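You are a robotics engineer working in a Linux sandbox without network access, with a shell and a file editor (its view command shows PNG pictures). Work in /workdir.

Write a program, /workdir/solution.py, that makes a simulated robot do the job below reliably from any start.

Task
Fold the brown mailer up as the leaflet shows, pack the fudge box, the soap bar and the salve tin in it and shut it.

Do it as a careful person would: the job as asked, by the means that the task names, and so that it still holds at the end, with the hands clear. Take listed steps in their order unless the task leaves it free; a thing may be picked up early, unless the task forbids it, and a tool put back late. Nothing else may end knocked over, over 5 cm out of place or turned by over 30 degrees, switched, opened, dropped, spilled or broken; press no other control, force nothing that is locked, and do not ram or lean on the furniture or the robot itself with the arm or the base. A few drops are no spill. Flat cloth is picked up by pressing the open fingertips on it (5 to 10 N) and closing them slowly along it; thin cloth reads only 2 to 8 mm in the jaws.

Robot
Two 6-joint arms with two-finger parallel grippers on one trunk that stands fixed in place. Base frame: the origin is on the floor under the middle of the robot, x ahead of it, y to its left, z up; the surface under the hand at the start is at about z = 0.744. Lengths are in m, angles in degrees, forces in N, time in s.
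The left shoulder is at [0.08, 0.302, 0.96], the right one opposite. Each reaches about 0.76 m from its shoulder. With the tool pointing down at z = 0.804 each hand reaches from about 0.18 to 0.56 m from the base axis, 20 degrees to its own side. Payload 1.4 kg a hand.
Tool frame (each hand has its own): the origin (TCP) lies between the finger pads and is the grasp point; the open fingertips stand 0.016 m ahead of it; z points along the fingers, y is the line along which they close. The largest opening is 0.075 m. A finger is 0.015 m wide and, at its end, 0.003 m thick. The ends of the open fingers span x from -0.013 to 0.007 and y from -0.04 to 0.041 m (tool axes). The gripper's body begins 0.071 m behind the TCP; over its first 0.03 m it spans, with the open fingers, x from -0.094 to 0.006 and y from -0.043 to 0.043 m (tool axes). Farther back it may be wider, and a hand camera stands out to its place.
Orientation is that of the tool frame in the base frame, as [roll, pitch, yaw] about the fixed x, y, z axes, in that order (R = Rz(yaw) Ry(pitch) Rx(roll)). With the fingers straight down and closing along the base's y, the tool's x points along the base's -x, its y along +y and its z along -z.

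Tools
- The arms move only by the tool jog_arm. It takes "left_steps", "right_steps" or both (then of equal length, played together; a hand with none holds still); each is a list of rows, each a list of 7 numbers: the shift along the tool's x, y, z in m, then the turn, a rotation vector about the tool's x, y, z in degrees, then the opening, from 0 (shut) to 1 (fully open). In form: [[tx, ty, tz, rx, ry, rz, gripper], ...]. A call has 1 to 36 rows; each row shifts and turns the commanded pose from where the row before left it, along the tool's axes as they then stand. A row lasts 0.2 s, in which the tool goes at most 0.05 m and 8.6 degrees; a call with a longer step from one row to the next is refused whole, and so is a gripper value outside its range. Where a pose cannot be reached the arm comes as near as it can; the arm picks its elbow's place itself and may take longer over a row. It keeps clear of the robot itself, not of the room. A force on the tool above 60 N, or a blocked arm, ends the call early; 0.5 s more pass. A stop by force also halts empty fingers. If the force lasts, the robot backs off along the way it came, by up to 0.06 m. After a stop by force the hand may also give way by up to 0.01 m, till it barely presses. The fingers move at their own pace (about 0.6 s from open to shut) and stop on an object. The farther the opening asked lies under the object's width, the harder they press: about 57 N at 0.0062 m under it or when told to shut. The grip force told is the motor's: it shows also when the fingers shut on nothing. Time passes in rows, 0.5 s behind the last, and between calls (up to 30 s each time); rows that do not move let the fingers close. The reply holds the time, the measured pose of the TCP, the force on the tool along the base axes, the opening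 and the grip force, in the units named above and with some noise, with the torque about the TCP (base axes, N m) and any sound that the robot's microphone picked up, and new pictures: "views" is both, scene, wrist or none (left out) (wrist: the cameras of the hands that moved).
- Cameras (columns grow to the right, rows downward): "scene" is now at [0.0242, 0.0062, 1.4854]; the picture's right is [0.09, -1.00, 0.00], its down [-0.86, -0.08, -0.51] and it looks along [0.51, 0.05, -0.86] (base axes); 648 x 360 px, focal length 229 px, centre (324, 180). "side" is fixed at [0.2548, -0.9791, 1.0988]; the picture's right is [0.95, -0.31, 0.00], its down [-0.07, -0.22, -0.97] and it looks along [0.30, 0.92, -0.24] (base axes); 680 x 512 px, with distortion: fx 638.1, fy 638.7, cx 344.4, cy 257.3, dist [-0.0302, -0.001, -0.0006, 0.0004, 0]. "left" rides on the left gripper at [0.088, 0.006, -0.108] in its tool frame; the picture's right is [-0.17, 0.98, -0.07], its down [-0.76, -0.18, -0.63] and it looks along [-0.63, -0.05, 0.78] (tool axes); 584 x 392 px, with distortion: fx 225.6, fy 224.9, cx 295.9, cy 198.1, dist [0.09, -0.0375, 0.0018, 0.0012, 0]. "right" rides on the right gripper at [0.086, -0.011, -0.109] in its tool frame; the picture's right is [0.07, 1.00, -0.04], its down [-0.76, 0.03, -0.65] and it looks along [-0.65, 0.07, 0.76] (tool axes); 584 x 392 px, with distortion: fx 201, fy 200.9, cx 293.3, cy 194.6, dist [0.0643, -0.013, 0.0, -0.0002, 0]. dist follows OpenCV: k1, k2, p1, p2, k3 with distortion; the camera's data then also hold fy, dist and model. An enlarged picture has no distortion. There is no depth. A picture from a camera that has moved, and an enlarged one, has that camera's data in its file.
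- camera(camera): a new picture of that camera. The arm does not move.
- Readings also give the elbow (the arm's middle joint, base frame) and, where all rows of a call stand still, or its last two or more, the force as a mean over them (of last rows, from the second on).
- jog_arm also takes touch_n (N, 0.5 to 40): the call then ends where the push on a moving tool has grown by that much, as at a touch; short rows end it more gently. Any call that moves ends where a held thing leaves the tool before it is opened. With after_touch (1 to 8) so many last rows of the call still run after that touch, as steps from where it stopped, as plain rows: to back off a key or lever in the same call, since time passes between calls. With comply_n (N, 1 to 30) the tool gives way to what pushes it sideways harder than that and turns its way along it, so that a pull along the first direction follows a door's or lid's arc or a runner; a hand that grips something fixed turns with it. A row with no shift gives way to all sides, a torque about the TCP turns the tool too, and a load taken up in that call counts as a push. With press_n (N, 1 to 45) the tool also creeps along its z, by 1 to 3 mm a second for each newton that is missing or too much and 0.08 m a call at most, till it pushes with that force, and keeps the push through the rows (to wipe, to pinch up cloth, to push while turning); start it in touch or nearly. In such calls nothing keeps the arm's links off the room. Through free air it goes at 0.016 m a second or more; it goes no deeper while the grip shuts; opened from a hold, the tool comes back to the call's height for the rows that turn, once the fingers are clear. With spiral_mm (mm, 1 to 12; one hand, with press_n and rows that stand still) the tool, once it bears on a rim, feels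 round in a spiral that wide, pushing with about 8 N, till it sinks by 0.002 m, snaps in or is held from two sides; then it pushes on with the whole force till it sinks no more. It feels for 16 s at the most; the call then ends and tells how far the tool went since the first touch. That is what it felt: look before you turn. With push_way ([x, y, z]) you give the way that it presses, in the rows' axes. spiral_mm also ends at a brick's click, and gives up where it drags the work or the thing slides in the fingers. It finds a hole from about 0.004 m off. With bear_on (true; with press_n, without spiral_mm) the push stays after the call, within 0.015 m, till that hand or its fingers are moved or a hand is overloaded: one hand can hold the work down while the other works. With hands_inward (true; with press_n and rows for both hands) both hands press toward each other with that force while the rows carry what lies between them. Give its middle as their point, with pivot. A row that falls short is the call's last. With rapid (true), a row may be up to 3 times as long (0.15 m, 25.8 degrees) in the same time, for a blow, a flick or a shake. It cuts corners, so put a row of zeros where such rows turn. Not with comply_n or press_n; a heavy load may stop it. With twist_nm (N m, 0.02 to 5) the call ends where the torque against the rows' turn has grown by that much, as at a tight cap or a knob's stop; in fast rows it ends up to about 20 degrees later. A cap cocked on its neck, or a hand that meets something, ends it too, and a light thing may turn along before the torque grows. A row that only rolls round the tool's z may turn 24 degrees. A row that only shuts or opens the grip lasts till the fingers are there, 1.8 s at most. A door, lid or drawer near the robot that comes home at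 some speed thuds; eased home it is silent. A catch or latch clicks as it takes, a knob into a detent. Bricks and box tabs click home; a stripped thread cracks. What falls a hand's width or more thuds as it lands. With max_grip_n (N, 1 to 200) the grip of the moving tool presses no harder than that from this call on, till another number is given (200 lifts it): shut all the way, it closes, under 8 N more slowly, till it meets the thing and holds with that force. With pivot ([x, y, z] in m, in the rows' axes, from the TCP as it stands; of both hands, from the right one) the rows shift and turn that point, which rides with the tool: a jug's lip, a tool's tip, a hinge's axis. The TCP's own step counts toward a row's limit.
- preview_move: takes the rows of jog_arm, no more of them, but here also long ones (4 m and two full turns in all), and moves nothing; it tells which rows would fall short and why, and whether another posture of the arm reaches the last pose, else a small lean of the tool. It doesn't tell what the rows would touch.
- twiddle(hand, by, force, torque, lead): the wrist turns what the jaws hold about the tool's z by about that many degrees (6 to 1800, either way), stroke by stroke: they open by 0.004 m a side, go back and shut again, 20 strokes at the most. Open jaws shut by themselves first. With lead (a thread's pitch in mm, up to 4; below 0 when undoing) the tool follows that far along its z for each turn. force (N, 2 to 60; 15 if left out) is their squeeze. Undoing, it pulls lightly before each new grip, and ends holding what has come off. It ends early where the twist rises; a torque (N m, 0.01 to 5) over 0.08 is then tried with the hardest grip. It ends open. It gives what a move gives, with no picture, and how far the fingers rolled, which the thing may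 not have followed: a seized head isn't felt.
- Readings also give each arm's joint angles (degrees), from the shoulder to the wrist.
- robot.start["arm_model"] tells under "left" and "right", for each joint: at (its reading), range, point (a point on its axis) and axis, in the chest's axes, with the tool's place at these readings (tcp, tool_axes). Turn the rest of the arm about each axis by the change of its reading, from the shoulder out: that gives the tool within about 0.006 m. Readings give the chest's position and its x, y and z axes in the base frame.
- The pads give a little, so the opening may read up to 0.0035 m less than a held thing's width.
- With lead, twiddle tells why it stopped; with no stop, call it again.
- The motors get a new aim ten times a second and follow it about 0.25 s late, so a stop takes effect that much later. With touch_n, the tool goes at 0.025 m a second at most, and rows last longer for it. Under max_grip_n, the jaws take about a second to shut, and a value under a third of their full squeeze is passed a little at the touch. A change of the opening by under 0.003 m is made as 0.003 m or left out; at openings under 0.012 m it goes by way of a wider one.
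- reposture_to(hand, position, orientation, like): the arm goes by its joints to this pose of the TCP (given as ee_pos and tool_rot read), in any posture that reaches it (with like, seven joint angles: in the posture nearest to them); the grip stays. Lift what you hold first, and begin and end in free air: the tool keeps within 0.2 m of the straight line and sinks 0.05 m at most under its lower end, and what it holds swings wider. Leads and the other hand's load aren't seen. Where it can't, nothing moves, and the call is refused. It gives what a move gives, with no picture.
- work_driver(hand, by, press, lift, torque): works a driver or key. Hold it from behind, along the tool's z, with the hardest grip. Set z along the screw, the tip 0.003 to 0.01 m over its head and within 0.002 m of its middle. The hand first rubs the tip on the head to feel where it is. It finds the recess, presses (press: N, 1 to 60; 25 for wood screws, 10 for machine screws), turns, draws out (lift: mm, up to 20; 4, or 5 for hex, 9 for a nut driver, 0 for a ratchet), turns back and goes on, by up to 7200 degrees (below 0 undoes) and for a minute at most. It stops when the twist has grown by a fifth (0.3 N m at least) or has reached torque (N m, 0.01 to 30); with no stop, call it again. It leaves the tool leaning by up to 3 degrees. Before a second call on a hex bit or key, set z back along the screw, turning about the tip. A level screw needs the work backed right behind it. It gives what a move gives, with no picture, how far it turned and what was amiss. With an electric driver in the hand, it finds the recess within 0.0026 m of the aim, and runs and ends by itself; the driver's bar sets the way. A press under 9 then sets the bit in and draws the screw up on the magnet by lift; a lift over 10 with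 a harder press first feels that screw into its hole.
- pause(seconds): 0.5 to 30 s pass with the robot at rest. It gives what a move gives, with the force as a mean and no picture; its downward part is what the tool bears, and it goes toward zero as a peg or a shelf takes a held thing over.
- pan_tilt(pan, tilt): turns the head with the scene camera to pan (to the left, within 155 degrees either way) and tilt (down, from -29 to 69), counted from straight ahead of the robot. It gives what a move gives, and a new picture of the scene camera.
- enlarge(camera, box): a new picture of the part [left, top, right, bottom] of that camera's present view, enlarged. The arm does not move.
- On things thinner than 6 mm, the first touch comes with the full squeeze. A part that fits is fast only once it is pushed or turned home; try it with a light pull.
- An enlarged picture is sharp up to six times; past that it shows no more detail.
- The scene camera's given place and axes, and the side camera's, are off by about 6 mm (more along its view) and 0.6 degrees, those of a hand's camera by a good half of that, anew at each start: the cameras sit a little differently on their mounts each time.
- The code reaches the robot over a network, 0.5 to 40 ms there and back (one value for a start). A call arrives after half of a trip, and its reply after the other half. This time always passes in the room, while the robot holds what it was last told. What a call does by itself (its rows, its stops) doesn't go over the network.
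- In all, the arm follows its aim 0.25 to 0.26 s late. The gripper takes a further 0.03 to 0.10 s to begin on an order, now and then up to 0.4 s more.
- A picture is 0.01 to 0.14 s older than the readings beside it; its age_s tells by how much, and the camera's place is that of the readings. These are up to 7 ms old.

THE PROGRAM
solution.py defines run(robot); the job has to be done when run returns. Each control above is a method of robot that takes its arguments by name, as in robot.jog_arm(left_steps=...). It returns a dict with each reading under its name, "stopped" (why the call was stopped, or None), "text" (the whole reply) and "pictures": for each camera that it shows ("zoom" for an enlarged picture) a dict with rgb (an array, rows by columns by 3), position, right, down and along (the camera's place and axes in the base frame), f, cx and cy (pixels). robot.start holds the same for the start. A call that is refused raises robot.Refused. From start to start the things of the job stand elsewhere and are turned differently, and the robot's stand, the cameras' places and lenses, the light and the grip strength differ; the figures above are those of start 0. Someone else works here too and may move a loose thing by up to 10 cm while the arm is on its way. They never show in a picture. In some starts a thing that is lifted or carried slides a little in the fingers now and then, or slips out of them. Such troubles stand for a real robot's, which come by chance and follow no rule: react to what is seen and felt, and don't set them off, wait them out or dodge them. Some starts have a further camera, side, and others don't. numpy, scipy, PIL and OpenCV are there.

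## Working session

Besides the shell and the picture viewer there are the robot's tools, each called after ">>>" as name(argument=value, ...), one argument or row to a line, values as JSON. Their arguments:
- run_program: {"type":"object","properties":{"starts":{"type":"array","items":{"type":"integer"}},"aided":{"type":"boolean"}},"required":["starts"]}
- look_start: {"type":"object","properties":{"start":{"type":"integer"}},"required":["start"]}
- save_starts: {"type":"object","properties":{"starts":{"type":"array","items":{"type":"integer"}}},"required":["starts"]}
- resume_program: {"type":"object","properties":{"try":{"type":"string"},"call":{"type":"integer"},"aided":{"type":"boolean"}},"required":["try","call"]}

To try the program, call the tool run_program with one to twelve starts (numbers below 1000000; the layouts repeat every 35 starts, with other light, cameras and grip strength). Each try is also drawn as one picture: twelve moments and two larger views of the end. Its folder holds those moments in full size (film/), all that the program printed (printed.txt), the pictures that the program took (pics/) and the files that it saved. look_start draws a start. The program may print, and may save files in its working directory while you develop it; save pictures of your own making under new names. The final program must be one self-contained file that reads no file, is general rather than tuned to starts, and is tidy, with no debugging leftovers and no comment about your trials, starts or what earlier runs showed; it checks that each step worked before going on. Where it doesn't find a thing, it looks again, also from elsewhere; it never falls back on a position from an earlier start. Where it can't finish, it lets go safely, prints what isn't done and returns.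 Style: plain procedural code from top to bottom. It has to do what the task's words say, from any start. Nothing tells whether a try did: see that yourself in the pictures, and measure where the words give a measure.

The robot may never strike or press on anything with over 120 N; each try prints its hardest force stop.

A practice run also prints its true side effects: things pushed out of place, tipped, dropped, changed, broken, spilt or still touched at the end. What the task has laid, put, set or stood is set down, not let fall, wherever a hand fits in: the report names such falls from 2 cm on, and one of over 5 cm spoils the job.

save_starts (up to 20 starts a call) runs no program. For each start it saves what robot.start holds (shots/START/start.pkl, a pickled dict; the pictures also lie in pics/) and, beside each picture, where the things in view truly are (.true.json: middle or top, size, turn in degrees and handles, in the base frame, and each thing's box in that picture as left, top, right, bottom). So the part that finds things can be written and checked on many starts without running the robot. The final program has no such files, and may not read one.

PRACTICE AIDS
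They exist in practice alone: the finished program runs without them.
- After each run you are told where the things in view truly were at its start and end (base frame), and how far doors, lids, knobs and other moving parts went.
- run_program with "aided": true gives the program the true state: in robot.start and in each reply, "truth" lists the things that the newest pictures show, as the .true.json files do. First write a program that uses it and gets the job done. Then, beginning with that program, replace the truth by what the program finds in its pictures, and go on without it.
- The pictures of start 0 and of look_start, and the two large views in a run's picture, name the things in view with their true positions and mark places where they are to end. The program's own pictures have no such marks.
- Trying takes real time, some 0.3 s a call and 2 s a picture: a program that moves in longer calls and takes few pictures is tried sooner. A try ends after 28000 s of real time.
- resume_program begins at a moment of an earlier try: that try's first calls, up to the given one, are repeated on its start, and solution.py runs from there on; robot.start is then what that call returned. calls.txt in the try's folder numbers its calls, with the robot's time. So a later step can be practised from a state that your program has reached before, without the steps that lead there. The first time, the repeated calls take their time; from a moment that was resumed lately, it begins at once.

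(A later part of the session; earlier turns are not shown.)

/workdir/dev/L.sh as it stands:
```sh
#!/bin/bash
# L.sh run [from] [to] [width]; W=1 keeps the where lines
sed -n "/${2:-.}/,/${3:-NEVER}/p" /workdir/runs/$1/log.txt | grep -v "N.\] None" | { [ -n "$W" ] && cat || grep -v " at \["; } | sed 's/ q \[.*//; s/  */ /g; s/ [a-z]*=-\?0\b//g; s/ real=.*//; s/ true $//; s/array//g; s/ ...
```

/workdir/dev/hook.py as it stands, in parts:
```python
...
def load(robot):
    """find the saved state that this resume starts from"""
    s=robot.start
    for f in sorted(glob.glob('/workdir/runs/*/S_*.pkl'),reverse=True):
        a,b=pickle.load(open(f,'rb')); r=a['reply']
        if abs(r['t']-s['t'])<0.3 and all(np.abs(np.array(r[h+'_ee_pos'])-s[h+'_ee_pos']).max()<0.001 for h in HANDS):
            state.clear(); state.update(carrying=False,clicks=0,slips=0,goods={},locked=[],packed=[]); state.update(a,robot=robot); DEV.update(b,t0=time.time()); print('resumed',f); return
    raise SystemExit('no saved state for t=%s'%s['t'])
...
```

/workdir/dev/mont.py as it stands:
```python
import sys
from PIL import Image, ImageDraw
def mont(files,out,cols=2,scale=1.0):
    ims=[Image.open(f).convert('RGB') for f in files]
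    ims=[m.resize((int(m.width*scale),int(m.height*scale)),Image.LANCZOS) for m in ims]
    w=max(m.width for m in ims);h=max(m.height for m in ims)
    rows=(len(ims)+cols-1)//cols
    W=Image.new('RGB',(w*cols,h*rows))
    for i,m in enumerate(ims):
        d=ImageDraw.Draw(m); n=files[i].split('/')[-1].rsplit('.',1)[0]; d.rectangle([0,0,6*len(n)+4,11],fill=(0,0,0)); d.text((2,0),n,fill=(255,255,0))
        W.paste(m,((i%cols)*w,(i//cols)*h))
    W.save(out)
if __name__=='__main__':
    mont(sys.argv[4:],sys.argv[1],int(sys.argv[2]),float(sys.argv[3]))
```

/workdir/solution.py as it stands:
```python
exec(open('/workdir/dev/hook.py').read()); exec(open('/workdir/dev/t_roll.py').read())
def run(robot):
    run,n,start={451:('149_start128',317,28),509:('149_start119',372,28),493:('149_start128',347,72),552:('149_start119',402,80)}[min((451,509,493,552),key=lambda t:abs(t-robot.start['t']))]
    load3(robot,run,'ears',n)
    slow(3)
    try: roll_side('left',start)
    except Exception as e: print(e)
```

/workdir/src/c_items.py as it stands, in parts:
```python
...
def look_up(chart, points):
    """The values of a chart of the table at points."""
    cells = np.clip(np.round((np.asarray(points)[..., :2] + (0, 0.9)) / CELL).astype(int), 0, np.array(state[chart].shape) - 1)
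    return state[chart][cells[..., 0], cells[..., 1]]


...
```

>>> resume_program(
  try="149_start128",
  call=348,
  aided=true,
)

```text
start 128: the program ran to its end; ended at 507 s after 29 calls; force stops 0; side effects: farm box front is still touched; farm box left inner is still touched; picture: runs/154_start128/film.png
truly, at the start (base frame, m): brown mailer middle [0.354, -0.068, 0.742], turned -50.0 degrees; fudge box middle [0.342, 0.247, 0.751], turned 0.0 degrees; brown mailer inside top [0.357, -0.065, 0.743], turned -50.0 degrees; soap bar middle [0.491, 0.288, 0.75], turned -92.0 degrees; salve tin middle [0.345, -0.321, 0.749], turned -9.0 degrees; brown mailer front wall middle [0.285, -0.127, 0.742], turned to 0.0 degrees (shut 90.0, open 0.0); brown mailer left front ear middle [0.207, -0.034, 0.742], turned to -0.0 degrees (shut 90.0, open 0.0); brown mailer left outer wall middle [0.269, 0.032, 0.742], turned to -0.0 degrees (shut 90.0, open 0.0); brown mailer left wall top middle [0.246, 0.059, 0.742], turned to -0.0 degrees (shut 90.0, open 0.0); brown mailer left inner wall middle [0.223, 0.086, 0.742], turned to -0.0 degrees (shut 90.0, open 0.0); brown mailer right front ear middle [0.364, -0.218, 0.742], turned to -0.0 degrees (shut 90.0, open 0.0); brown mailer back wall middle [0.424, -0.008, 0.742], turned to -0.0 degrees (shut 90.0, open 0.0); brown mailer left back ear middle [0.344, 0.083, 0.742], turned to 0.0 degrees (shut 90.0, open 0.0); brown mailer right outer wall middle [0.439, -0.167, 0.742], turned to -0.0 degrees (shut 90.0, open 0.0); brown mailer right wall top middle [0.462, -0.195, 0.742], turned to 0.0 degrees (shut 90.0, open 0.0); brown mailer right back ear middle [0.501, -0.101, 0.742],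 turned to 0.0 degrees (shut 90.0, open 0.0)
truly, at the end (base frame, m): brown mailer middle [0.409, 0.005, 0.742], turned -91.0 degrees; fudge box middle [0.284, 0.398, 0.751], turned 60.0 degrees; brown mailer inside top [0.413, 0.005, 0.743], turned -91.0 degrees; soap bar middle [0.402, 0.441, 0.75], turned -72.0 degrees; salve tin middle [0.345, -0.321, 0.749], turned -9.0 degrees; brown mailer left wall top middle [0.411, 0.101, 0.806], turned to 98.3 degrees (shut 90.0, open 0.0); brown mailer left outer wall middle [0.412, 0.104, 0.774], turned to 89.1 degrees (shut 90.0, open 0.0); brown mailer left inner wall middle [0.411, 0.087, 0.776], turned to 62.9 degrees (shut 90.0, open 0.0); brown mailer left front ear middle [0.378, 0.101, 0.773], turned to 89.5 degrees (shut 90.0, open 0.0); brown mailer right front ear middle [0.374, -0.089, 0.773], turned to 88.6 degrees (shut 90.0, open 0.0); brown mailer front wall middle [0.35, 0.007, 0.774], turned to 89.2 degrees (shut 90.0, open 0.0); brown mailer left lid wing middle [0.477, 0.115, 0.865], turned to 0.2 degrees (shut 90.0, open 0.0); brown mailer right back ear middle [0.44, -0.091, 0.773], turned to 88.0 degrees (shut 90.0, open 0.0); brown mailer right outer wall middle [0.406, -0.126, 0.742], turned to 0.0 degrees (shut 90.0, open 0.0); brown mailer back wall middle [0.469, 0.004, 0.774], turned to 88.9 degrees (shut 90.0, open 0.0); brown mailer right wall top middle [0.406, -0.161, 0.742], turned to 0.5 degrees (shut 90.0, open 0.0)
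truly, parts that move: brown mailer front wall turns from 90 (shut) to 0 (open) degrees: 0 at the start, 0 to 89.3 on the way, 89.2 at the end; brown mailer left front ear turns from 90 (shut) to 0 (open) degrees: -0 at the start, -0 to 90.4 on the way, 89.5 at the end; brown mailer left outer wall turns from 90 (shut) to 0 (open) degrees: -0 at the start, -0 to 90.1 on the way, 89.1 at the end; brown mailer left wall top turns from 90 (shut) to 0 (open) degrees: -0 at the start, -0 to 98.3 on the way, 98.3 at the end; brown mailer left inner wall turns from 90 (shut) to 0 (open) degrees: -0 at the start, -0 to 62.9 on the way, 62.9 at the end; brown mailer right front ear turns from 90 (shut) to 0 (open) degrees: -0 at the start, -0 to 88.6 on the way, 88.6 at the end; brown mailer back wall turns from 90 (shut) to 0 (open) degrees: -0 at the start, -0 to 89 on the way, 88.9 at the end; brown mailer left back ear turns from 90 (shut) to 0 (open) degrees: 0 at the start, 0 to 89.9 on the way, 89.5 at the end
350 -22,80 lag 1,-1 g32 78 65 29 | 353 -20,78 lag -1,-2 g64 75 65 30 | 356 -19,76 lag -2,1 g46 73 67 33 | 359 -18,76 lag -3,1 g28 89 56 27 | 362 -23,60 lag -1,9 g34 87 83 35 | 365 -21,52 lag -4,10 g34 87 86 46 | 368 -18,46 lag -4,8 g31 89 94 51 | 371 -12,41 lag -6,8 g29 89 98 63 | 374 -12,42 lag -1,5 g23 89 98 63 | 376 -12,42 lag -1,5 g23 89 98 63 |
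```

```bash
cd /workdir && cat src/g_pack.py; for r in 104 122 161; do echo == $r; dev/L.sh 149_start$r "SAVED box" NEVER 230 | head -70; done
```

```text
# ---------------------------------------------------------------- packing

SIDE_IN_BOX = {'fudge box': -1, 'soap bar': 1, 'salve tin': 0}


def look_inside():
    """See which of the goods are in the box, and between which corners, in mm, each of them lies."""
    observe({})
    picture, camera = close_up(on(0, 0, 30), 0.11)
    x, y = np.meshgrid(np.arange(-92, 93), np.arange(-58, 59))
    points = carry(state['mailer'], np.stack([x, y, 0 * x + 23], -1) / 1000)
    rgb = cv2.blur(colours_at(picture, pixels(picture, camera, points)), (3, 3))
    card = np.median(colours_at(picture, pixels(picture, camera, [[on(a, 57, 52) for a in range(-70, 71)]]))[0], 0)
    hue, green, light = np.moveaxis(tints(rgb, card) - tints(card, card), 2, 0)
    state['packed'], free = {}, light > -0.9
    for name, mask in (('soap bar', (green > 0.15) & (hue < 0.2)), ('salve tin', (hue > 0.33) & (light > 0)),
                       ('fudge box', (hue < -0.11) & (light > -0.3))):
        mask = cv2.morphologyEx(cv2.morphologyEx(np.uint8(mask & free), cv2.MORPH_CLOSE, disc(4)), cv2.MORPH_OPEN, disc(4)) > 0
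        if mask.sum() > 400:
            state['packed'][name], free = np.percentile(np.c_[x[mask], y[mask]], (0.1, 99.9), 0), free & ~mask


def berth(name):
    """Where an item lies in the box, in mm from the middle: the tin between the others, and all clear of the wings."""
    fudge, soap, tin = (1000 * state['goods'][kind]['size'][1] for kind in GOODS)
    half, packed = min(79.5, (fudge + soap + tin + 22) / 2), state['packed']
    if name == 'salve tin':
        return np.clip((packed['fudge box'][1, 0] + packed['soap bar'][0, 0]) / 2, -20, 20) if len(packed) == 2 else 0
    return fudge / 2 - half if name == 'fudge box' else half - soap / 2


def inside_box(name, inward=0, up=0):
    """The tool pose that brings an item to the box's floor. The hand leans off the near wall, so one edge lands first."""
    s = SIDE_IN_BOX[name]
    x = berth(name) - s * inward
    level = grip_pose(state['mailer'] @ pose(mm(x, 1, 3) + TALL * Z, turn(Z, 90)), PACKING_PITCH[0])
    return raised(about(on(x - 500 * s * state['goods'][name]['size'][1], 0, 3), way(0, -1, 0), 16 * s) @ level, up)


def put_in(name):
    """Bring an item into the box, unless it isn't gripped or slips out on the way."""
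    taken = pick_up(name, PACKING_PITCH)
    if taken is None:
        return
    hand = taken[0]
    if fly(hand, aside(hand, inside_box(name, 14, 35))):
        observe({})
        over = pose(way(0, -0.02, 0)) @ inside_box(name, 14, 78)
        way_down = [inside_box(name, *at) for at in ((14, 76), (14, 72), (14, 68), (12, 50), (8, 34), (3, 28))]
        if move({hand: [stop(T) for T in [aside(hand, over), over] + way_down]}, wait=0.4):
            look(hand)
            aim = pose(0.7 * lag(hand) * (1, 1, 0))
            set_down(hand, aim @ inside_box(name), 12, 1000 * GOODS[name]['give'] + 4 + 3 * abs(SIDE_IN_BOX[name]))
            where(hand)
            move({hand: [stop(aim @ T) for T in way_down[:1:-1] + [over]]})
            stand_by(hand)
            return
    open_and_rise(hand, 50)
    stand_by(hand)


def draw_in(hand):
    """Shut fingertips go down by the wall on the hand's side, and draw the goods clear of where the wing comes down."""
    s = ACROSS[hand]
    R = turn(way(0, -s, 0), 19) @ leaning(0, PACKING_PITCH[0], (0, -1))
    path = [tool_at(on(s * x, 7, z), R) for x, z in ((70, 85), (72, 65), (83, 44), (88, 34), (88, 26), (88, 18), (86, 15),
                                                     (82, 15), (79, 15), (79, 15), (83, 20), (83, 36))]
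    over = pose(way(0, -0.02, 0)) @ path[0]
    travel({hand: over}, gap=0)
    move({hand: [stop(T) for T in path + path[1::-1] + [over]]}, speed=0.1)
    stand_by(hand)


def pack_goods():
    look_inside()
    for name in GOODS:
        for _ in range(7):
            if name in state['packed']:
                break
            if astray(box_place()) > 2:
                hold_front('right')
                release('right')
            find_item(name)
            if choose_grip(name, state['goods'][name]['pose'], PACKING_PITCH) is None:
                put_aside(name)
            else:
                put_in(name)
                look_inside(); inbox()
        require(name in state['packed'], f'the {name} cannot be packed')
    for hand in HANDS * 2:
        if max((ACROSS[hand] * corners[:, 0]).max() for corners in state['packed'].values()) > 80.5:
            draw_in(hand)
            look_inside(); inbox()
== 104
SAVED box at call 422 t=570
look_inside 424 t=570 moved 0,1,0.5 | err -0.1,0.2,0.4 true rwt=87
430 t=573 see fudge box ('fudge box', ([546., 417.]), -60, ([94., 44.]), 3.6)
434 t=576 see fudge box ('fudge box', ([550., 421.]), 119, ([96., 45.]), 0.8)
439 t=583 pick fudge box ('left', 42.2)
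put_in 442 t=586 moved 0,0,-0.0 | err 0.1,0.0,0.5 true rwt=87
446 -67,32 lag -1,6 g42 90 87 92 | 448 t=593 set True [404. 49.]
look_inside 452 t=596 moved 0,0,-0.0 | err -0.3,-0.3,0.4 true rwt=87
 goods [('fudge', [-56, -2, 13], -90, 0), ('soap', [-407, -111, 10], 143, 0), ('salve', [372, -72, 10], 172, 0)]
 seen {'fudge': [[-76, -33], [-29, 43]]}
459 t=598 see soap bar ('soap bar', ([298., 403.]), 53, ([66., 42.]), 1.3)
463 t=601 see soap bar ('soap bar', ([299., 405.]), 52, ([64., 41.]), 2.1)
468 t=608 pick soap bar ('left', 42.5)
put_in 471 t=609 moved 0,0,-0.0 | err -0.3,-0.3,0.4 true rwt=87
475 -168,45 lag -2,4 g42 90 87 92 | 477 t=617 set True [404. -54.]
look_inside 481 t=620 moved 0,0,-0.0 | err -0.3,-0.3,0.4 true rwt=87
 goods [('fudge', [-56, -2, 13], -90, 0), ('soap', [55, 7, 13], 91, 0), ('salve', [372, -72, 10], 172, 0)]
 seen {'soap ': [[33, 75], [-26, 37]], 'fudge': [[-76, -33], [-29, 43]]}
488 t=623 see salve tin ('salve tin', ([ 335., -372.]), 88, ([52., 52.]), 0.6)
488 t=623 pick salve tin None
491 t=624 see salve tin ('salve tin', ([ 335., -372.]), 45, ([52., 52.]), 0.6)
494 t=625 see salve tin ('salve tin', ([ 335., -372.]), 140, ([52., 52.]), 0.7)
494 t=625 pick salve tin None
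497 t=626 see salve tin ('salve tin', ([ 335., -372.]), 145, ([52., 52.]), 0.6)
500 t=626 see salve tin ('salve tin', ([ 335., -372.]), 45, ([52., 52.]), 0.6)
500 t=626 pick salve tin None
503 t=628 see salve tin ('salve tin', ([ 335., -372.]), 3, ([52., 52.]), 0.6)
506 t=628 see salve tin ('salve tin', ([ 335., -373.]), 0, ([52., 52.]), 0.7)
506 t=628 pick salve tin None
509 t=629 see salve tin ('salve tin', ([ 335., -372.]), 45, ([52., 52.]), 0.6)
512 t=630 see salve tin ('salve tin', ([ 335., -372.]), 140, ([52., 52.]), 0.7)
512 t=630 pick salve tin None
515 t=631 see salve tin ('salve tin', ([ 335., -372.]), 44, ([52., 52.]), 0.6)
518 t=632 see salve tin ('salve tin', ([ 335., -372.]), 0, ([52., 52.]), 0.6)
518 t=632 pick salve tin None
521 t=633 see salve tin ('salve tin', ([ 335., -372.]), 45, ([52., 52.]), 0.6)
524 t=634 see salve tin ('salve tin', ([ 335., -372.]), 5, ([52., 52.]), 0.6)
524 t=634 pick salve tin None
527 t=635 see salve tin ('salve tin', ([ 335., -372.]), 0, ([52., 52.]), 0.6)
FAILED packed 527 t=635 RuntimeError('the salve tin cannot be packed') ['pack_goods:91']
Trouble in packing the goods: the salve tin cannot be packed
run 534 t=640 moved 0,0,-0.0 fw=90 bw=90 l=-6 t=19 lfe=90 lbe=90 low=90 lwt=90 liw=90 rfe=90 rbe=90 row=90 rwt=90 riw=90 rw=1 | err -0.9,-0.3,-89.6
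look_inside 537 t=640 moved 0,0,-0.0 | err -0.9,-0.3,-89.6
542 t=641 see salve tin ('salve tin', ([ 335., -372.]), 140, ([52., 52.]), 0.6)
542 t=641 pick salve tin None
545 t=642 see salve tin ('salve tin', ([ 335., -372.]), 140, ([52., 52.]), 0.7)
548 t=643 see salve tin ('salve tin', ([ 335., -372.]), 4, ([52., 52.]), 0.6)
548 t=643 pick salve tin None
551 t=644 see salve tin ('salve tin', ([ 335., -372.]), 43, ([52., 52.]), 0.6)
554 t=645 see salve tin ('salve tin', ([ 335., -372.]), 4, ([52., 52.]), 0.6)
554 t=645 pick salve tin None
557 t=646 see salve tin ('salve tin', ([ 335., -372.]), 3, ([52., 52.]), 0.6)
560 t=647 see salve tin ('salve tin', ([ 335., -372.]), 45, ([52., 52.]), 0.6)
560 t=647 pick salve tin None
563 t=648 see salve tin ('salve tin', ([ 335., -372.]), 4, ([52., 52.]), 0.6)
566 t=648 see salve tin ('salve tin', ([ 335., -372.]), 3, ([52., 52.]), 0.6)
566 t=648 pick salve tin None
569 t=650 see salve tin ('salve tin', ([ 335., -372.]), 45, ([52., 52.]), 0.6)
572 t=650 see salve tin ('salve tin', ([ 335., -372.]), 84, ([52., 52.]), 0.6)
572 t=650 pick salve tin None
575 t=651 see salve tin ('salve tin', ([ 335., -372.]), 44, ([52., 52.]), 0.6)
578 t=652 see salve tin ('salve tin', ([ 335., -373.]), 0, ([52., 52.]), 0.6)
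578 t=652 pick salve tin None
581 t=653 see salve tin ('salve tin', ([ 335., -372.]), 44, ([52., 52.]), 0.6)
FAILED packed 581 t=653 RuntimeError('the salve tin cannot be packed') ['pack_goods:91']
Trouble in packing the goods: the salve tin cannot be packed
run 588 t=658 moved 0,0,-0.0 fw=90 bw=90 l=-6 t=19 lfe=90 lbe=90 low=90 lwt=90 liw=90 rfe=90 rbe=90 row=90 rwt=90 riw=90 rw=2 | err -0.9,-0.3,-89.6
look_inside 591 t=658 moved 0,0,-0.0 | err -0.9,-0.3,-89.6
596 t=659 see salve tin ('salve tin', ([ 335., -372.]), 43, ([52., 52.]), 0.6)
596 t=659 pick salve tin None
== 122
SAVED box at call 407 t=560
look_inside 409 t=560 moved 0,1,-0.0 | err 0.2,0.7,0.2 true lwt=93 liw=86 riw=87
414 t=563 see fudge box ('fudge box', ([ 386., -362.]), 104, ([90., 42.]), 2.2)
418 t=567 see fudge box ('fudge box', ([ 388., -369.]), 103, ([95., 44.]), 2.4)
423 t=574 pick fudge box ('right', 37.6)
put_in 426 t=575 moved 0,0,-0.0 | err 1.0,0.3,-0.1 true lwt=93 liw=86 riw=87
430 -161,47 lag -5,2 g38 90 93 87 | 432 t=583 set True [410. 51.]
look_inside 436 t=587 moved 0,0,-0.0 | err 0.7,0.1,-0.0 true lwt=93 liw=86 riw=87
 goods [('fudge', [-53, 2, 13], -90, 0), ('soap', [-354, -123, 10], -128, 0), ('salve', [-433, 112, 9], 132, 0)]
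 seen {'fudge': [[-73, -34], [-36, 44]]}
448 t=589 see soap bar ('soap bar', ([291., 355.]), -37, ([64., 41.]), 7.5)
452 t=593 see soap bar ('soap bar', ([289., 356.]), -38, ([64., 41.]), 3.9)
456 t=599 pick soap bar ('left', 46.6)
put_in 459 t=602 moved 0,0,-0.0 | err 0.1,0.1,0.3 true lwt=93 liw=86 riw=87
463 -169,46 lag -2,4 g47 90 93 86 | 465 t=609 set True [409. -51.]
look_inside 469 t=613 moved -0,0,-0.0 | err 0.3,-0.2,0.5 true lwt=93 liw=86 riw=87
 goods [('fudge', [-54, 1, 13], -89, 0), ('soap', [54, 0, 13], -79, 0), ('salve', [-434, 108, 9], 133, 0)]
 seen {'soap ': [[27, 75], [-33, 32]], 'fudge': [[-73, -34], [-34, 44]]}
476 t=615 see salve tin ('salve tin', ([523., 431.]), 137, ([50., 50.]), 2.2)
480 t=619 see salve tin ('salve tin', ([524., 435.]), 43, ([50., 50.]), 0.6)
485 t=626 pick salve tin ('left', 49.1)
put_in 488 t=628 moved 0,0,-0.0 | err 0.3,-0.2,0.5 true lwt=93 liw=86 riw=87
492 -118,33 lag -2,5 g49 90 93 86 | 494 t=635 set True [409. 2.]
look_inside 498 t=639 moved -1,-0,-0.0 | err 0.1,-0.4,0.5 true lwt=93 liw=86 riw=87
 goods [('fudge', [-55, 1, 13], -89, 0), ('soap', [60, 0, 13], -82, 0), ('salve', [-1, 1, 12], 176, 0)]
 seen {'soap ': [[34, 80], [-33, 32]], 'salve': [[-25, 23], [-24, 23]], 'fudge': [[-75, -36], [-34, 45]]}
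SAVED packed at call 503 t=640
slide 509 t=650 moved -0,-2,0.3 fw=89 | err 0.2,-0.4,0.3 true lwt=93 liw=86 riw=87
514 9,123 lag 0,-1 g54 90 93 87 | 517 -24,128 lag 2,-2 g49 90 93 87 | 520 -44,126 lag -3,-2 g18 90 93 87 | wings 524 t=671 moved 0,0,-0.5 rw=91 | err 0.8,-0.0,-0.2 true lwt=93 liw=86 riw=87
release 531 t=678 moved -0,0,0.2 lfe=90 lbe=90 rfe=90 rbe=90 | err 0.4,-0.2,-0.1 true lwt=93 liw=86 riw=87
slide 538 t=686 moved -0,1,-0.0 fw=89 | err 0.4,-0.9,-0.6 true lwt=93 liw=86 riw=87
543 6,117 lag 2,4 g55 90 93 86 | 546 -28,122 lag 4,3 g49 90 93 86 | 549 -47,122 lag 0,2 g18 90 93 86 | wings 553 t=705 moved -0,-1,0.3 lw=92 | err 0.2,-0.9,-0.7 true liw=86 riw=87
release 560 t=710 moved 0,1,0.3 lfe=90 lbe=90 rfe=90 rbe=90 | err 0.7,-0.9,-0.3 true liw=86 riw=87
SAVED wings at call 562 t=712
 l=7 t=112 lw=90 bw=90 rw=90
shut_lid 574 t=734 moved 0,0,0.3 l=2 t=121 | err 0.7,-0.7,-0.2 true t=62 liw=86
 t=68 lw=90 bw=90 rw=90
 t=68 lw=90 bw=90 rw=90
shut_lid 599 t=770 moved 0,1,0.3 t=124 | err 0.9,-0.5,0.1 true t=68 liw=86 riw=87
 l=35 t=106 lw=93 bw=89 rw=90
 l=35 t=110 lw=90 bw=89 rw=90
shut_lid 628 t=812 moved -19,60,17.8 l=40 t=56 | err 0.2,0.3,0.2 true l=37 t=68
side view 39.5 65.5
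 l=37 t=68
 l=71 t=114 lw=90 bw=90 rw=90
 l=76 t=100 lw=90 bw=91 rw=90
shut_lid 662 t=865 moved 0,0,0.0 l=89 t=88 | err -0.2,0.2,0.1 true l=75 t=100
side view 77.5 91.0
 l=75 t=100
FAILED shut 670 t=873 RuntimeError('the lid does not stay shut') ['shut_lid:133']
Trouble in shutting the lid: the lid does not stay shut
run 677 t=877 moved 0,-0,-0.2 fw=89 bw=90 l=74 t=91 lfe=90 lbe=90 low=90 lwt=90 liw=90 lw=90 rfe=90 rbe=90 row=90 rwt=90 riw=90 rw=84 | err -1.2,-0.5,-70.8
side view 78.5 97.5
 l=75 t=100
shut_lid 692 t=904 moved 0,0,0.0 l=89 t=88 | err -0.0,-0.3,-0.2 true l=76 t=100 rw=90
side view 77.5 91.0
 l=76 t=100
shut_lid 707 t=930 moved 0,0,0.0 l=89 t=88 | err 0.1,-0.4,-0.2 true l=76 t=100 rw=90
side view 78.5 92.0
 l=76 t=100
shut_lid 722 t=956 moved 0,0,0.0 l=89 t=88 | err 0.2,-0.3,-0.3 true l=76 t=100 rw=90
side view 78.5 91.5
 l=76 t=100
FAILED shut 730 t=964 RuntimeError('the lid does not stay shut') ['shut_lid:133']
Trouble in shutting the lid: the lid does not stay shut
run 737 t=968 moved 0,0,0.0 fw=89 bw=90 l=74 t=92 lfe=90 lbe=90 low=90 lwt=90 liw=90 lw=89 rfe=90 rbe=90 row=90 rwt=90 riw=90 rw=84 | err -1.2,-0.5,-70.8
side view 79.0 92.0
 l=76 t=100
shut_lid 752 t=995 moved 0,0,0.0 l=89 t=88 | err 0.2,-0.4,-0.2 true l=76 t=100 rw=90
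side view 78.5 91.5
== 161
SAVED box at call 402 t=544
look_inside 404 t=544 moved 0,0,-0.0 | err 0.0,0.1,0.0 true lwt=93 liw=86
414 t=547 see fudge box ('fudge box', ([214., 450.]), 102, ([85., 39.]), 7.5)
435 t=550 see fudge box ('fudge box', ([214., 455.]), 102, ([87., 41.]), 1.9)
440 NOTE ['stopped in row 3 (left hand): the held thing left the tool; the commanded pose is now the measured one'] stopped in row 3 (left hand): the held thing left the tool; the commanded pose is now the measured one
442 t=561 pick fudge box None
450 t=562 see fudge box ('fudge box', ([212., 452.]), 89, ([83., 39.]), 10.6)
458 t=563 see fudge box ('fudge box', ([212., 452.]), 89, ([83., 39.]), 10.9)
465 t=566 see fudge box ('fudge box', ([212., 456.]), 89, ([87., 40.]), 2.1)
470 NOTE ['stopped in row 3 (left hand): the held thing left the tool; the commanded pose is now the measured one'] stopped in row 3 (left hand): the held thing left the tool; the commanded pose is now the measured one
472 t=576 pick fudge box None
480 t=578 see fudge box None
482 t=580 see fudge box ('fudge box', ([212., 455.]), 87, ([81., 38.]), 6.2)
491 t=583 see fudge box None
493 t=586 see fudge box ('fudge box', ([212., 456.]), 87, ([82., 38.]), 5.8)
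499 t=590 see fudge box ('fudge box', ([210., 458.]), -91, ([87., 41.]), 3.9)
503 t=596 pick fudge box ('left', 38.4)
506 t=602 set True [301. 385.]
509 t=603 see fudge box ('fudge box', ([295., 384.]), 88, ([85., 40.]), 1.8)
512 t=604 see fudge box ('fudge box', ([295., 385.]), 88, ([85., 40.]), 1.8)
516 t=607 see fudge box ('fudge box', ([297., 389.]), 88, ([88., 41.]), 1.1)
520 t=613 pick fudge box ('left', 38.8)
put_in 523 t=615 moved 0,0,-0.0 | err -0.1,0.0,0.2 true lwt=93 liw=86
527 -65,35 lag -2,3 g39 90 93 86 | 529 t=622 set True [406. 51.]
look_inside 533 t=625 moved 4,2,-0.0 | err -0.4,-0.4,0.2 true lwt=93 liw=86
 goods [('fudge', [-58, -1, 13], 90, 0), ('soap', [-503, -53, 11], 118, 0), ('salve', [325, -119, 10], -63, 0)]
 seen {'fudge': [[-75, -37], [-29, 40]]}
540 t=627 see soap bar ('soap bar', ([353., 495.]), 29, ([66., 42.]), 1.0)
544 t=630 see soap bar ('soap bar', ([337., 547.]), 30, ([67., 43.]), 0.3)
547 t=631 see soap bar ('soap bar', ([337., 548.]), 29, ([67., 43.]), 0.3)
551 t=637 pick soap bar ('left', 42.5)
put_in 554 t=640 moved 0,0,-0.0 | err -0.4,-0.4,0.2 true lwt=93 liw=86
558 -168,46 lag -1,3 g42 90 93 86 | 560 t=647 set True [409. -52.]
look_inside 564 t=651 moved -1,1,0.3 | err -0.2,-0.5,0.2 true lwt=93 liw=86
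 goods [('fudge', [-57, -1, 13], 90, 0), ('soap', [55, 2, 14], 90, 0), ('salve', [327, -122, 10], -63, 0)]
 seen {'soap ': [[32, 75], [-30, 33]], 'fudge': [[-75, -36], [-29, 40]]}
571 t=653 see salve tin ('salve tin', ([ 296., -327.]), 138, ([49., 49.]), 0.2)
575 t=657 see salve tin ('salve tin', ([ 299., -331.]), 92, ([50., 50.]), 0.1)
580 t=663 pick salve tin ('right', 47.9)
put_in 583 t=664 moved 0,0,-0.0 | err 0.4,-0.5,-0.2 true lwt=93 liw=86
587 -115,27 lag -9,11 g48 90 88 91 | 589 t=672 set True [407. 8.]
look_inside 593 t=675 moved -2,3,0.5 | err 0.1,-0.1,-0.4 true lwt=93 liw=86
 goods [('fudge', [-57, -1, 13], 90, 0), ('soap', [55, 1, 14], 90, 0), ('salve', [-2, 0, 13], 19, 0)]
 seen {'soap ': [[33, 75], [-30, 33]], 'salve': [[-25, 21], [-22, 21]], 'fudge': [[-75, -36], [-30, 39]]}
SAVED packed at call 598 t=677
slide 604 t=688 moved -2,0,0.0 fw=89 | err -0.0,0.0,-0.2 true lwt=93 liw=86
609 12,116 lag -3,4 g54 90 88 91 | 612 -17,114 lag -6,10 g50 90 88 91 | 615 -40,116 lag -6,8 g17 90 88 91 | wings 619 t=707 moved -0,-3,0.2 t=21 rw=90 | err -0.7,-1.3,0.7 true lwt=93 liw=86
release 626 t=713 moved 0,1,-0.8 lfe=90 lbe=90 rfe=90 rbe=90 | err -0.8,-0.6,-0.3 true lwt=93 liw=86
slide 635 t=721 moved -39,30,0.3 fw=89 | err -0.1,0.5,0.1 true lwt=93 liw=86
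640 7,120 lag 1,-0 g54 90 93 86 | 643 -12,126 lag -10,-2 g49 90 93 86 | 646 -43,124 lag -3,-0 g17 90 93 86 | wings 650 t=740 moved -4,-4,3.0 l=4 t=30 lw=33 | err -1.1,4.0,0.1 true lwt=93 lw=28 riw=87
release 659 t=746 moved 36,-17,-0.7 t=21 lfe=90 lbe=90 lw=29 rfe=90 rbe=90 | err -0.3,-0.6,0.0 true lwt=93 liw=86 riw=87
slide 668 t=754 moved -35,33,0.5 fw=89 t=28 | err -0.8,3.2,-0.0 true lwt=93 lw=28 rwt=95 riw=85
673 5,118 lag 4,1 g55 90 93 86 | 676 -27,122 lag 5,0 g49 90 93 86 | 679 -46,123 lag -0,-0 g16 90 93 86 | wings 683 t=772 moved 1,3,-1.5 lw=88 | err -0.1,2.9,0.2 true lwt=93 rwt=95 riw=85
release 692 t=778 moved 32,-16,1.5 t=19 lfe=90 lbe=90 rfe=90 rbe=90 | err -0.2,-0.6,0.4 true lwt=93 liw=86 rwt=95 riw=84
SAVED wings at call 694 t=779
 bw=90 lw=91 t=127 l=4 rw=89
shut_lid 706 t=802 moved 0,1,0.0 t=71 | err -0.4,-0.4,-0.0 true lwt=93 liw=86 rwt=95
 bw=91 lw=91 t=124 l=66 rw=89
 bw=91 lw=91 t=100 l=78 rw=89
shut_lid 731 t=839 moved 3,2,1.0 l=90 t=88 | err -0.0,-0.9,-0.2 true l=47 t=73 lwt=93 liw=86 rwt=95 riw=85
side view 48.5 74.0
 t=73 l=47
 bw=89 lw=91 t=108 l=74 rw=89
 bw=91 lw=91 t=99 l=78 rw=89
shut_lid 765 t=888 moved 1,4,0.0 l=90 t=88 | err -0.4,-0.4,0.5 true l=64 t=104 liw=86 rwt=95 riw=85
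side view 65.0 105.5
 t=104 l=64
shut_lid 780 t=913 moved -4,-2,-0.5 l=90 t=88 | err -0.2,-0.3,0.1 true l=48 t=73 rwt=95 riw=85
side view 49.0 74.5
 t=73 l=48
```

```bash
cd /workdir && cat src/h_lid.py; sed -n 174,190p src/d_lay.py
```

```text
# ---------------------------------------------------------------- shutting

def fold_wing(hand, top=158):
    """One finger brings the wing round, the other backs the lid, and they squeeze the crease till it stays."""
    s, name, R = ACROSS[hand], hand + ' wing', from_side(hand, 0, 60, 0)

    def at(angle, load=1.0, clear=0):
        load = load * min(1, angle / 18)
        folds = {'lid': state['folds']['lid'] + 12 * load * max(0, cos(angle)), name: angle}
        poses = panel_poses(state['mailer'], {**state['folds'], **folds})
        point = carry(poses[name], mm(s * 126, 182, -clear))
        gap = 1000 * carry(inverse(poses['lid']), point)[2] + np.interp(angle, (0, 60, 100, 130), (0, 20, 14, 0))
        force = 3.1 * load * (poses[name][:3, 2] - way(0, 1, 0) * max(0, -cos(angle)))
        part = pad(R, way(0, -1, 0), max(gap, 0) + np.interp(angle, (10, 110), (8, 0)))
        return dict(stop(tool_at(point, R, part), max(gap, 0), force, part), folds=folds)

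    outside = pose(way(s * 0.045, 0, 0.015))
    travel({hand: outside @ at(0, 0, 25)['pose']}, gap=0)
    work(hand, [at(0, 0, 25)] + [at(a) for a in np.linspace(0, 60, 11)]); look(hand)
    work(hand, [at(a) for a in np.linspace(66, 108, 8)]); look(hand)
    work(hand, [at(a) for a in np.linspace(114, top, 8)], wait=4); look(hand)
    work(hand, [at(a, np.interp(a, (90, top), (0, 0.6))) for a in np.linspace(top - 10, 55, 9)]
         + [stop(outside @ at(55, 0)['pose'])])


def fold_wings():
    for hand in ('right', 'left'):
        name = hand + ' wing'
        for _ in range(3):
            if state['folds'][name] < 84:
                hold_front(OTHER[hand])
                fold_wing(hand)
                stand_by(hand)
                observe({name: 93})
                release(OTHER[hand])
        require(state['folds'][name] > 80, f'the {name} does not stay folded')


def tuck_stop(hand, lid, tuck, load=1.0, clear=0):
    """The stop at which shut fingers, on the tuck flap's edge or face, hold the lid and the flap at their angles."""
    s, folds = ACROSS[hand], {'lid': lid, 'tuck': tuck}
    poses = panel_poses(state['mailer'], {**state['folds'], **folds})
    R = leaning(0, np.interp(lid + tuck, (100, 170), (84, 50)), (s, 0))
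    up = 20 if lid + tuck < 96 else 0
    part = pad(R, -Z, np.interp(lid + tuck, (110, 170), (4, 0)) + 0.3 * up) - mm(0, 0, up)
    point = carry(poses['tuck'], mm(0, 276.7 + up, 0)) + mm(0, 0, clear)
    levers = [np.cross(way(1, 0, 0), point - carry(poses[name], PANELS[name]['crease'])) for name in folds]
    moments = (0.2 * np.clip(lid / 18, 0, 1), 0.23 * np.clip((tuck - state['folds']['tuck']) / 18, 0, 1))
    force = load * np.linalg.lstsq(levers, moments, rcond=None)[0]
    return dict(stop(tool_at(point, R, part), 0, force, part), folds=folds)


def bend_tuck(hand):
    """Level fingers press on the edge of the upright tuck flap, which bends it and leaves the lid standing."""
    lid, tuck = state['folds']['lid'], state['folds']['tuck']
    travel({hand: tuck_stop(hand, lid, tuck, 0, 35)['pose']}, floor=150, gap=0)
    work(hand, [tuck_stop(hand, lid, tuck, 0, c) for c in (15, 7, 2)]
         + [tuck_stop(hand, np.interp(a, (60, 110), (lid, 8)), a, 0.8) for a in np.arange(tuck, 113, 4)], wait=2)
    look2(hand)
    work(hand, [tuck_stop(hand, a / 20, a, (a - 50) / 120) for a in range(100, 49, -10)] + [tuck_stop(hand, 0, 50, 0, 35)])


def cage_stop(hand, lid, tuck, wider=0.0):
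    """The stop at which one fingertip on the tuck flap and one behind the lid hold both at their angles."""
    s, folds = ACROSS[hand], {'lid': lid, 'tuck': tuck}
    poses = panel_poses(state['mailer'], {**state['folds'], **folds})
    R = leaning(-s * 40, np.clip(lid + tuck / 2 - 88, 0, 30), (s, 0))
    point = carry(poses['tuck'], mm(-s * 40, 274, 0))
    gap = 1000 * carry(inverse(poses['lid']), point)[2] / abs(R[:, 1] @ poses['lid'][:3, 2]) + wider
    on_tuck = 3.8 * min(1, (tuck - state['folds']['tuck']) / 45)
    on_lid = max(0, np.interp(lid, (50, 66), (2.1, 3.3)) * min(1, (lid - state['folds']['lid']) / 20) - on_tuck * (0.42 + 1.35 * cos(tuck)))
    part = pad(R, way(0, -1, 0), gap) + mm(6, 0, 0)
    force = on_tuck * poses['tuck'][:3, 2] + on_lid * poses['lid'][:3, 2]
    return dict(stop(tool_at(point, R, part), gap, force, part), folds=folds)


def tuck_in(hand):
    lid, tuck = state['folds']['lid'], state['folds']['tuck']
    first = cage_stop(hand, lid, tuck, 14)
    travel({hand: raised(first['pose'], 35)}, floor=150, gap=first['gap'])
    work(hand, [dict(first, pose=raised(first['pose'], 8))]
         + [cage_stop(hand, lid + u * (50 - lid), tuck + 8, 14 - 10 * u) for u in np.linspace(0, 1, 12)], wait=0.4)
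    steer(hand, [cage_stop(hand, 50, a) for a in (*np.linspace(tuck + 12, 117, 12), *[117] * 3)]
          + [cage_stop(hand, a, 115) for a in range(52, 69, 2)], 3)
    look2(hand)
    last = state[hand]['aim']
    R = last['pose'][:3, :3]
    spot = carry(inverse(panel_poses(state['mailer'], {**state['folds'], 'lid': 68})['lid']) @ last['pose'],
                 pad(R, way(0, 1, 0), last['gap']) + mm(6, 0, 0))

    def pressing(angle, gap, newtons):
        P = panel_poses(state['mailer'], {**state['folds'], 'lid': angle})['lid']
        R = leaning(-ACROSS[hand] * 40, np.interp(angle, (68, 88), (30, 0)), (ACROSS[hand], 0))
        part = pad(R, way(0, 1, 0), gap) + mm(6, 0, 0)
        return dict(stop(tool_at(carry(P, spot), R, part), gap, newtons * P[:3, 2], part), folds={'lid': angle, 'tuck': 100})

    work(hand, [pressing(68, g, 3) for g in (48, 54, 60)])
    work(hand, [pressing(a, 60, 3) for a in range(70, 91, 2)] + [pressing(90, 60, f) for f in (6, 9, 12)], wait=5)
    look2(hand)
    work(hand, [pressing(90, 60, 2), pressing(85, 60, 0), pressing(60, 60, 0)], wait=2)


def press_lid(hand):
    """Shut fingertips press a lid home whose tuck flap is already inside."""
    def at(angle):
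        return tool_at(carry(panel_poses(state['mailer'], {**state['folds'], 'lid': angle})['lid'], mm(0, 215, 0)),
                       leaning(-ACROSS[hand] * 20, 0, (0, -1)))

    press_on(hand, at(state['folds']['lid']), 4, floor=45)
    move({hand: [stop(at(90), force=-4 * Z), stop(at(90), force=-12 * Z)]}, speed=0.03, wait=5)
    let_go(hand)


def see_lid(hand):
    """See how far the lid is shut. From above that can't be told, so a hand's camera looks from the side."""
    travel({hand: tool_at(on(ACROSS[hand] * 120, -45, 220), from_side(hand, 22, 30, 0))}, gap=75)
    move({hand: [state[hand]['aim']]}, wait=0.2)
    shut = {'lid': 90, 'tuck': 88}
    state['folds'].update(lid=20, tuck=60)
    state['folds'] = fit_mailer(*hand_camera(hand), shut, {'x', 'y', 'yaw', *JOINTS} - set(shut))[1]
    print('side view',F('lid'),F('tuck')); pickle.dump((hand_camera(hand),{k:v for k,v in state.items() if k not in('robot','inside','room','scene')}),open(f"H_{DEV['n']}.pkl",'wb')); some('lid','tuck')
    park()


def shut_lid():
    for attempt in range(4):
        if state['folds']['lid'] > 20:
            see_lid('right')
        if state['folds']['lid'] > 86:
            return
        require(attempt < 3, 'the lid does not stay shut')
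        if state['folds']['lid'] > 62:
            press_lid('right')
        else:
            press_on('left', tool_at(on(-95, 0, 68.5), leaning(33, 5, (0, -1))), 28, floor=45)
            for _ in range(3):
                if state['folds']['tuck'] < 52 and state['folds']['lid'] < 20:
                    bend_tuck('right')
                    stand_by('right')
                    observe({'tuck': 65})
            require(state['folds']['tuck'] > 45, 'the tuck flap does not stay bent')
            tuck_in('right')
            let_go(*HANDS)
        observe({'lid': 90, 'tuck': 88})
    """Find the goods, and move those aside that lie where the mailer is folded."""
    for name in GOODS:
        find_item(name)
    for name in sorted(GOODS, key=lambda name: -abs(state['goods'][name]['pose'][1, 3])):
        for _ in range(4):
            if elbow_room(state['goods'][name]['pose'][:3, 3]) < 0:
                put_aside(name)


MIDDLE = mm(0, 60, 0)      # the flat blank's centre of friction
SPREAD = 0.141             # how far from there the friction acts, in the mean


def edge_pushes():
    """Pushes on the blank's straight edges: the fingertip's place, the edge's outward direction, the push's way."""
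    roomy = ~np.any([within(name, EDGE_POINTS + 0.016 * EDGE_OUTWARD, 0.012) for name in PANELS], 0)
    straight = np.all([np.any([within(name, EDGE_POINTS + s * np.cross(Z, EDGE_OUTWARD), 0.002) for name in PANELS], 0)
```

```bash
cd /workdir && sed -n '627,637p' runs/149_start161/calls.txt | tr '\n' ';'; grep -n "^6[23][0-9] NOTE\|^6[5-6][0-9] NOTE" runs/149_start161/log.txt | cut -c1-300; python3 dev/mont.py pics/m.png 3 0.6 $(ls runs/149_start161/pics/*zoom.png | awk -F/ '{split($4,a,"_"); if (a[1]>=600 && a[1]<=662) print}'); cat > dev/c104.py <<'E'
exec(open('/workdir/dev/hook.py').read())
a,b=pickle.load(open('/workdir/runs/149_start104/S_box.pkl','rb')); state.update(a)
p=state['goods']['salve tin']['pose']; print(p[:3,3], look_up('room',p[:3,3]))
im=np.hstack([np.clip(state[k]*1000,0,255).astype(np.uint8) for k in ('room','inside')]); cv2.imwrite('/workdir/pics/n.png',im)
E
python3 dev/c104.py; sed -n 1,75p src/c_items.py
```

```text
627 713.4 s camera;628 715.7 s jog_arm;629 717.8 s jog_arm;630 719.8 s jog_arm;631 721.3 s jog_arm;632 721.3 s camera;633 721.3 s enlarge;634 721.7 s camera;635 721.7 s enlarge;636 722.0 s camera;637 724.3 s jog_arm;[ 0.3347 -0.3723  0.7627] 0.0


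# ---------------------------------------------------------------- finding the goods

CELL = 0.005
TALL = 0.02
GOODS = {   # usual size; colour as in tints(), and how much it varies; the grip it bears, and how far it gives in it
    'fudge box': {'size': (0.09, 0.042), 'tint': (0.45, 0.0, 0.95), 'spread': (0.22, 0.06, 0.3), 'grip': 3, 'give': 0.003},
    'soap bar': {'size': (0.07, 0.045), 'tint': (0.5, 0.22, 0.55), 'spread': (0.2, 0.09, 0.3), 'grip': 6, 'give': 0.001},
    'salve tin': {'size': (0.052, 0.052), 'tint': (1.6, 0.25, 0.7), 'spread': (0.6, 0.2, 0.35), 'grip': 6, 'give': 0.001},
}


def disc(radius, hole=0):
    far = np.hypot(*np.mgrid[-radius:radius + 1, -radius:radius + 1])
    return ((far <= radius) & (far >= hole)).astype(np.uint8)


def averaged(image, stencil):
    return cv2.filter2D(image.astype(np.float32), -1, stencil / stencil.sum())


def bluish(rgb):
    return (warmth(rgb) < -0.025) & (rgb[..., 2] - rgb[..., 0] > 6)


def tints(rgb, table):
    """Red over blue against the table's, green over both, and lightness against the table's."""
    own, relative = np.log(rgb + 4), np.log((rgb + 4) / (table + 4))
    return np.stack([relative @ (1, 0, -1), own @ (-0.6, 1, -0.4), relative[..., 1]], -1)


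def tint_doubt(name, rgb, table):
    return (((tints(rgb, table) - GOODS[name]['tint']) / GOODS[name]['spread']) ** 2).sum(-1)


def item_corners(name, place, size):
    angles = np.arange(0, 360, 20)
    ring = np.c_[cos(angles), sin(angles)] if name == 'salve tin' else np.array([(1, 1), (-1, 1), (-1, -1), (1, -1)])
    return carry(place, [(*corner, z) for corner in ring * size / 2 for z in (0, -0.8 * TALL)])


def fit_item(name, picture, camera, rough):
    """The pose of an item's top and its size, from its outline against the table, and the doubt about them."""
    camera, angles, middle = inverse(rough) @ camera, np.arange(0, 360, 5), np.zeros(3)
    lens = camera[:3, 3]
    blur = max(0.001, 0.5 * np.linalg.norm(lens) / picture['f'])
    for _ in range(3):
        rays = middle + np.c_[cos(angles), sin(angles), 0 * angles][:, None] * np.arange(0, 0.08, 0.0007)[:, None]
        rgb = colours_at(picture, pixels(picture, camera, rays))
        if not bluish(rgb[:, 75:]).any():
            return {'doubt': np.inf}
        table, colour = np.median(rgb[:, 75:][bluish(rgb[:, 75:])], 0), rgb[:, :20].mean((0, 1))
        limits = np.clip(tints(colour, table) * (0.5, 0, 0.65), (0.15, 9, 0.33), (0.6, 9, 9))
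        bare = averaged((tints(rgb, table) < limits).all(-1) | (rgb[..., 1] < 0.3 * table[1]), np.ones((1, 9))) > 0.5
        rim = rays[np.arange(len(rays)), bare.argmax(1)][bare.any(1) & ~bare[:, 0]]
        if len(rim) < 30:
            return {'doubt': np.inf}
        middle = (np.percentile(rim, 8, 0) + np.percentile(rim, 92, 0)) / 2

    def shape(v):
        return nudge([v[0], v[1], 0, 0, 0, v[2]]), np.array(GOODS[name]['size']) * (1 + np.clip(v[3], -0.3, 0.3))

    def outside(v, points):
        corners = item_corners(name, *shape(v))
        flat = (lens + (corners - lens) * lens[2] / (lens[2] - corners[:, 2:]))[:, :2]
        hull = flat[cv2.convexHull(flat.astype(np.float32), returnPoints=False).ravel()]
        outward = unit((np.roll(hull, -1, 0) - hull) @ [[0, -1], [1, 0]])
        return (points[..., :2] @ outward.T - (hull * outward).sum(1)).max(-1)

    def misses(v):
        return np.r_[outside(v, rim) / blur - 0.4, 20 * v[3]]

    fit = min((least_squares(misses, (*middle[:2], yaw, 0), loss='cauchy', x_scale=(0.01, 0.01, 0.3, 0.1), ftol=1e-3,
                             max_nfev=30) for yaw in (0, 0.8, 1.6, 2.4)), key=lambda fit: fit.cost)
```

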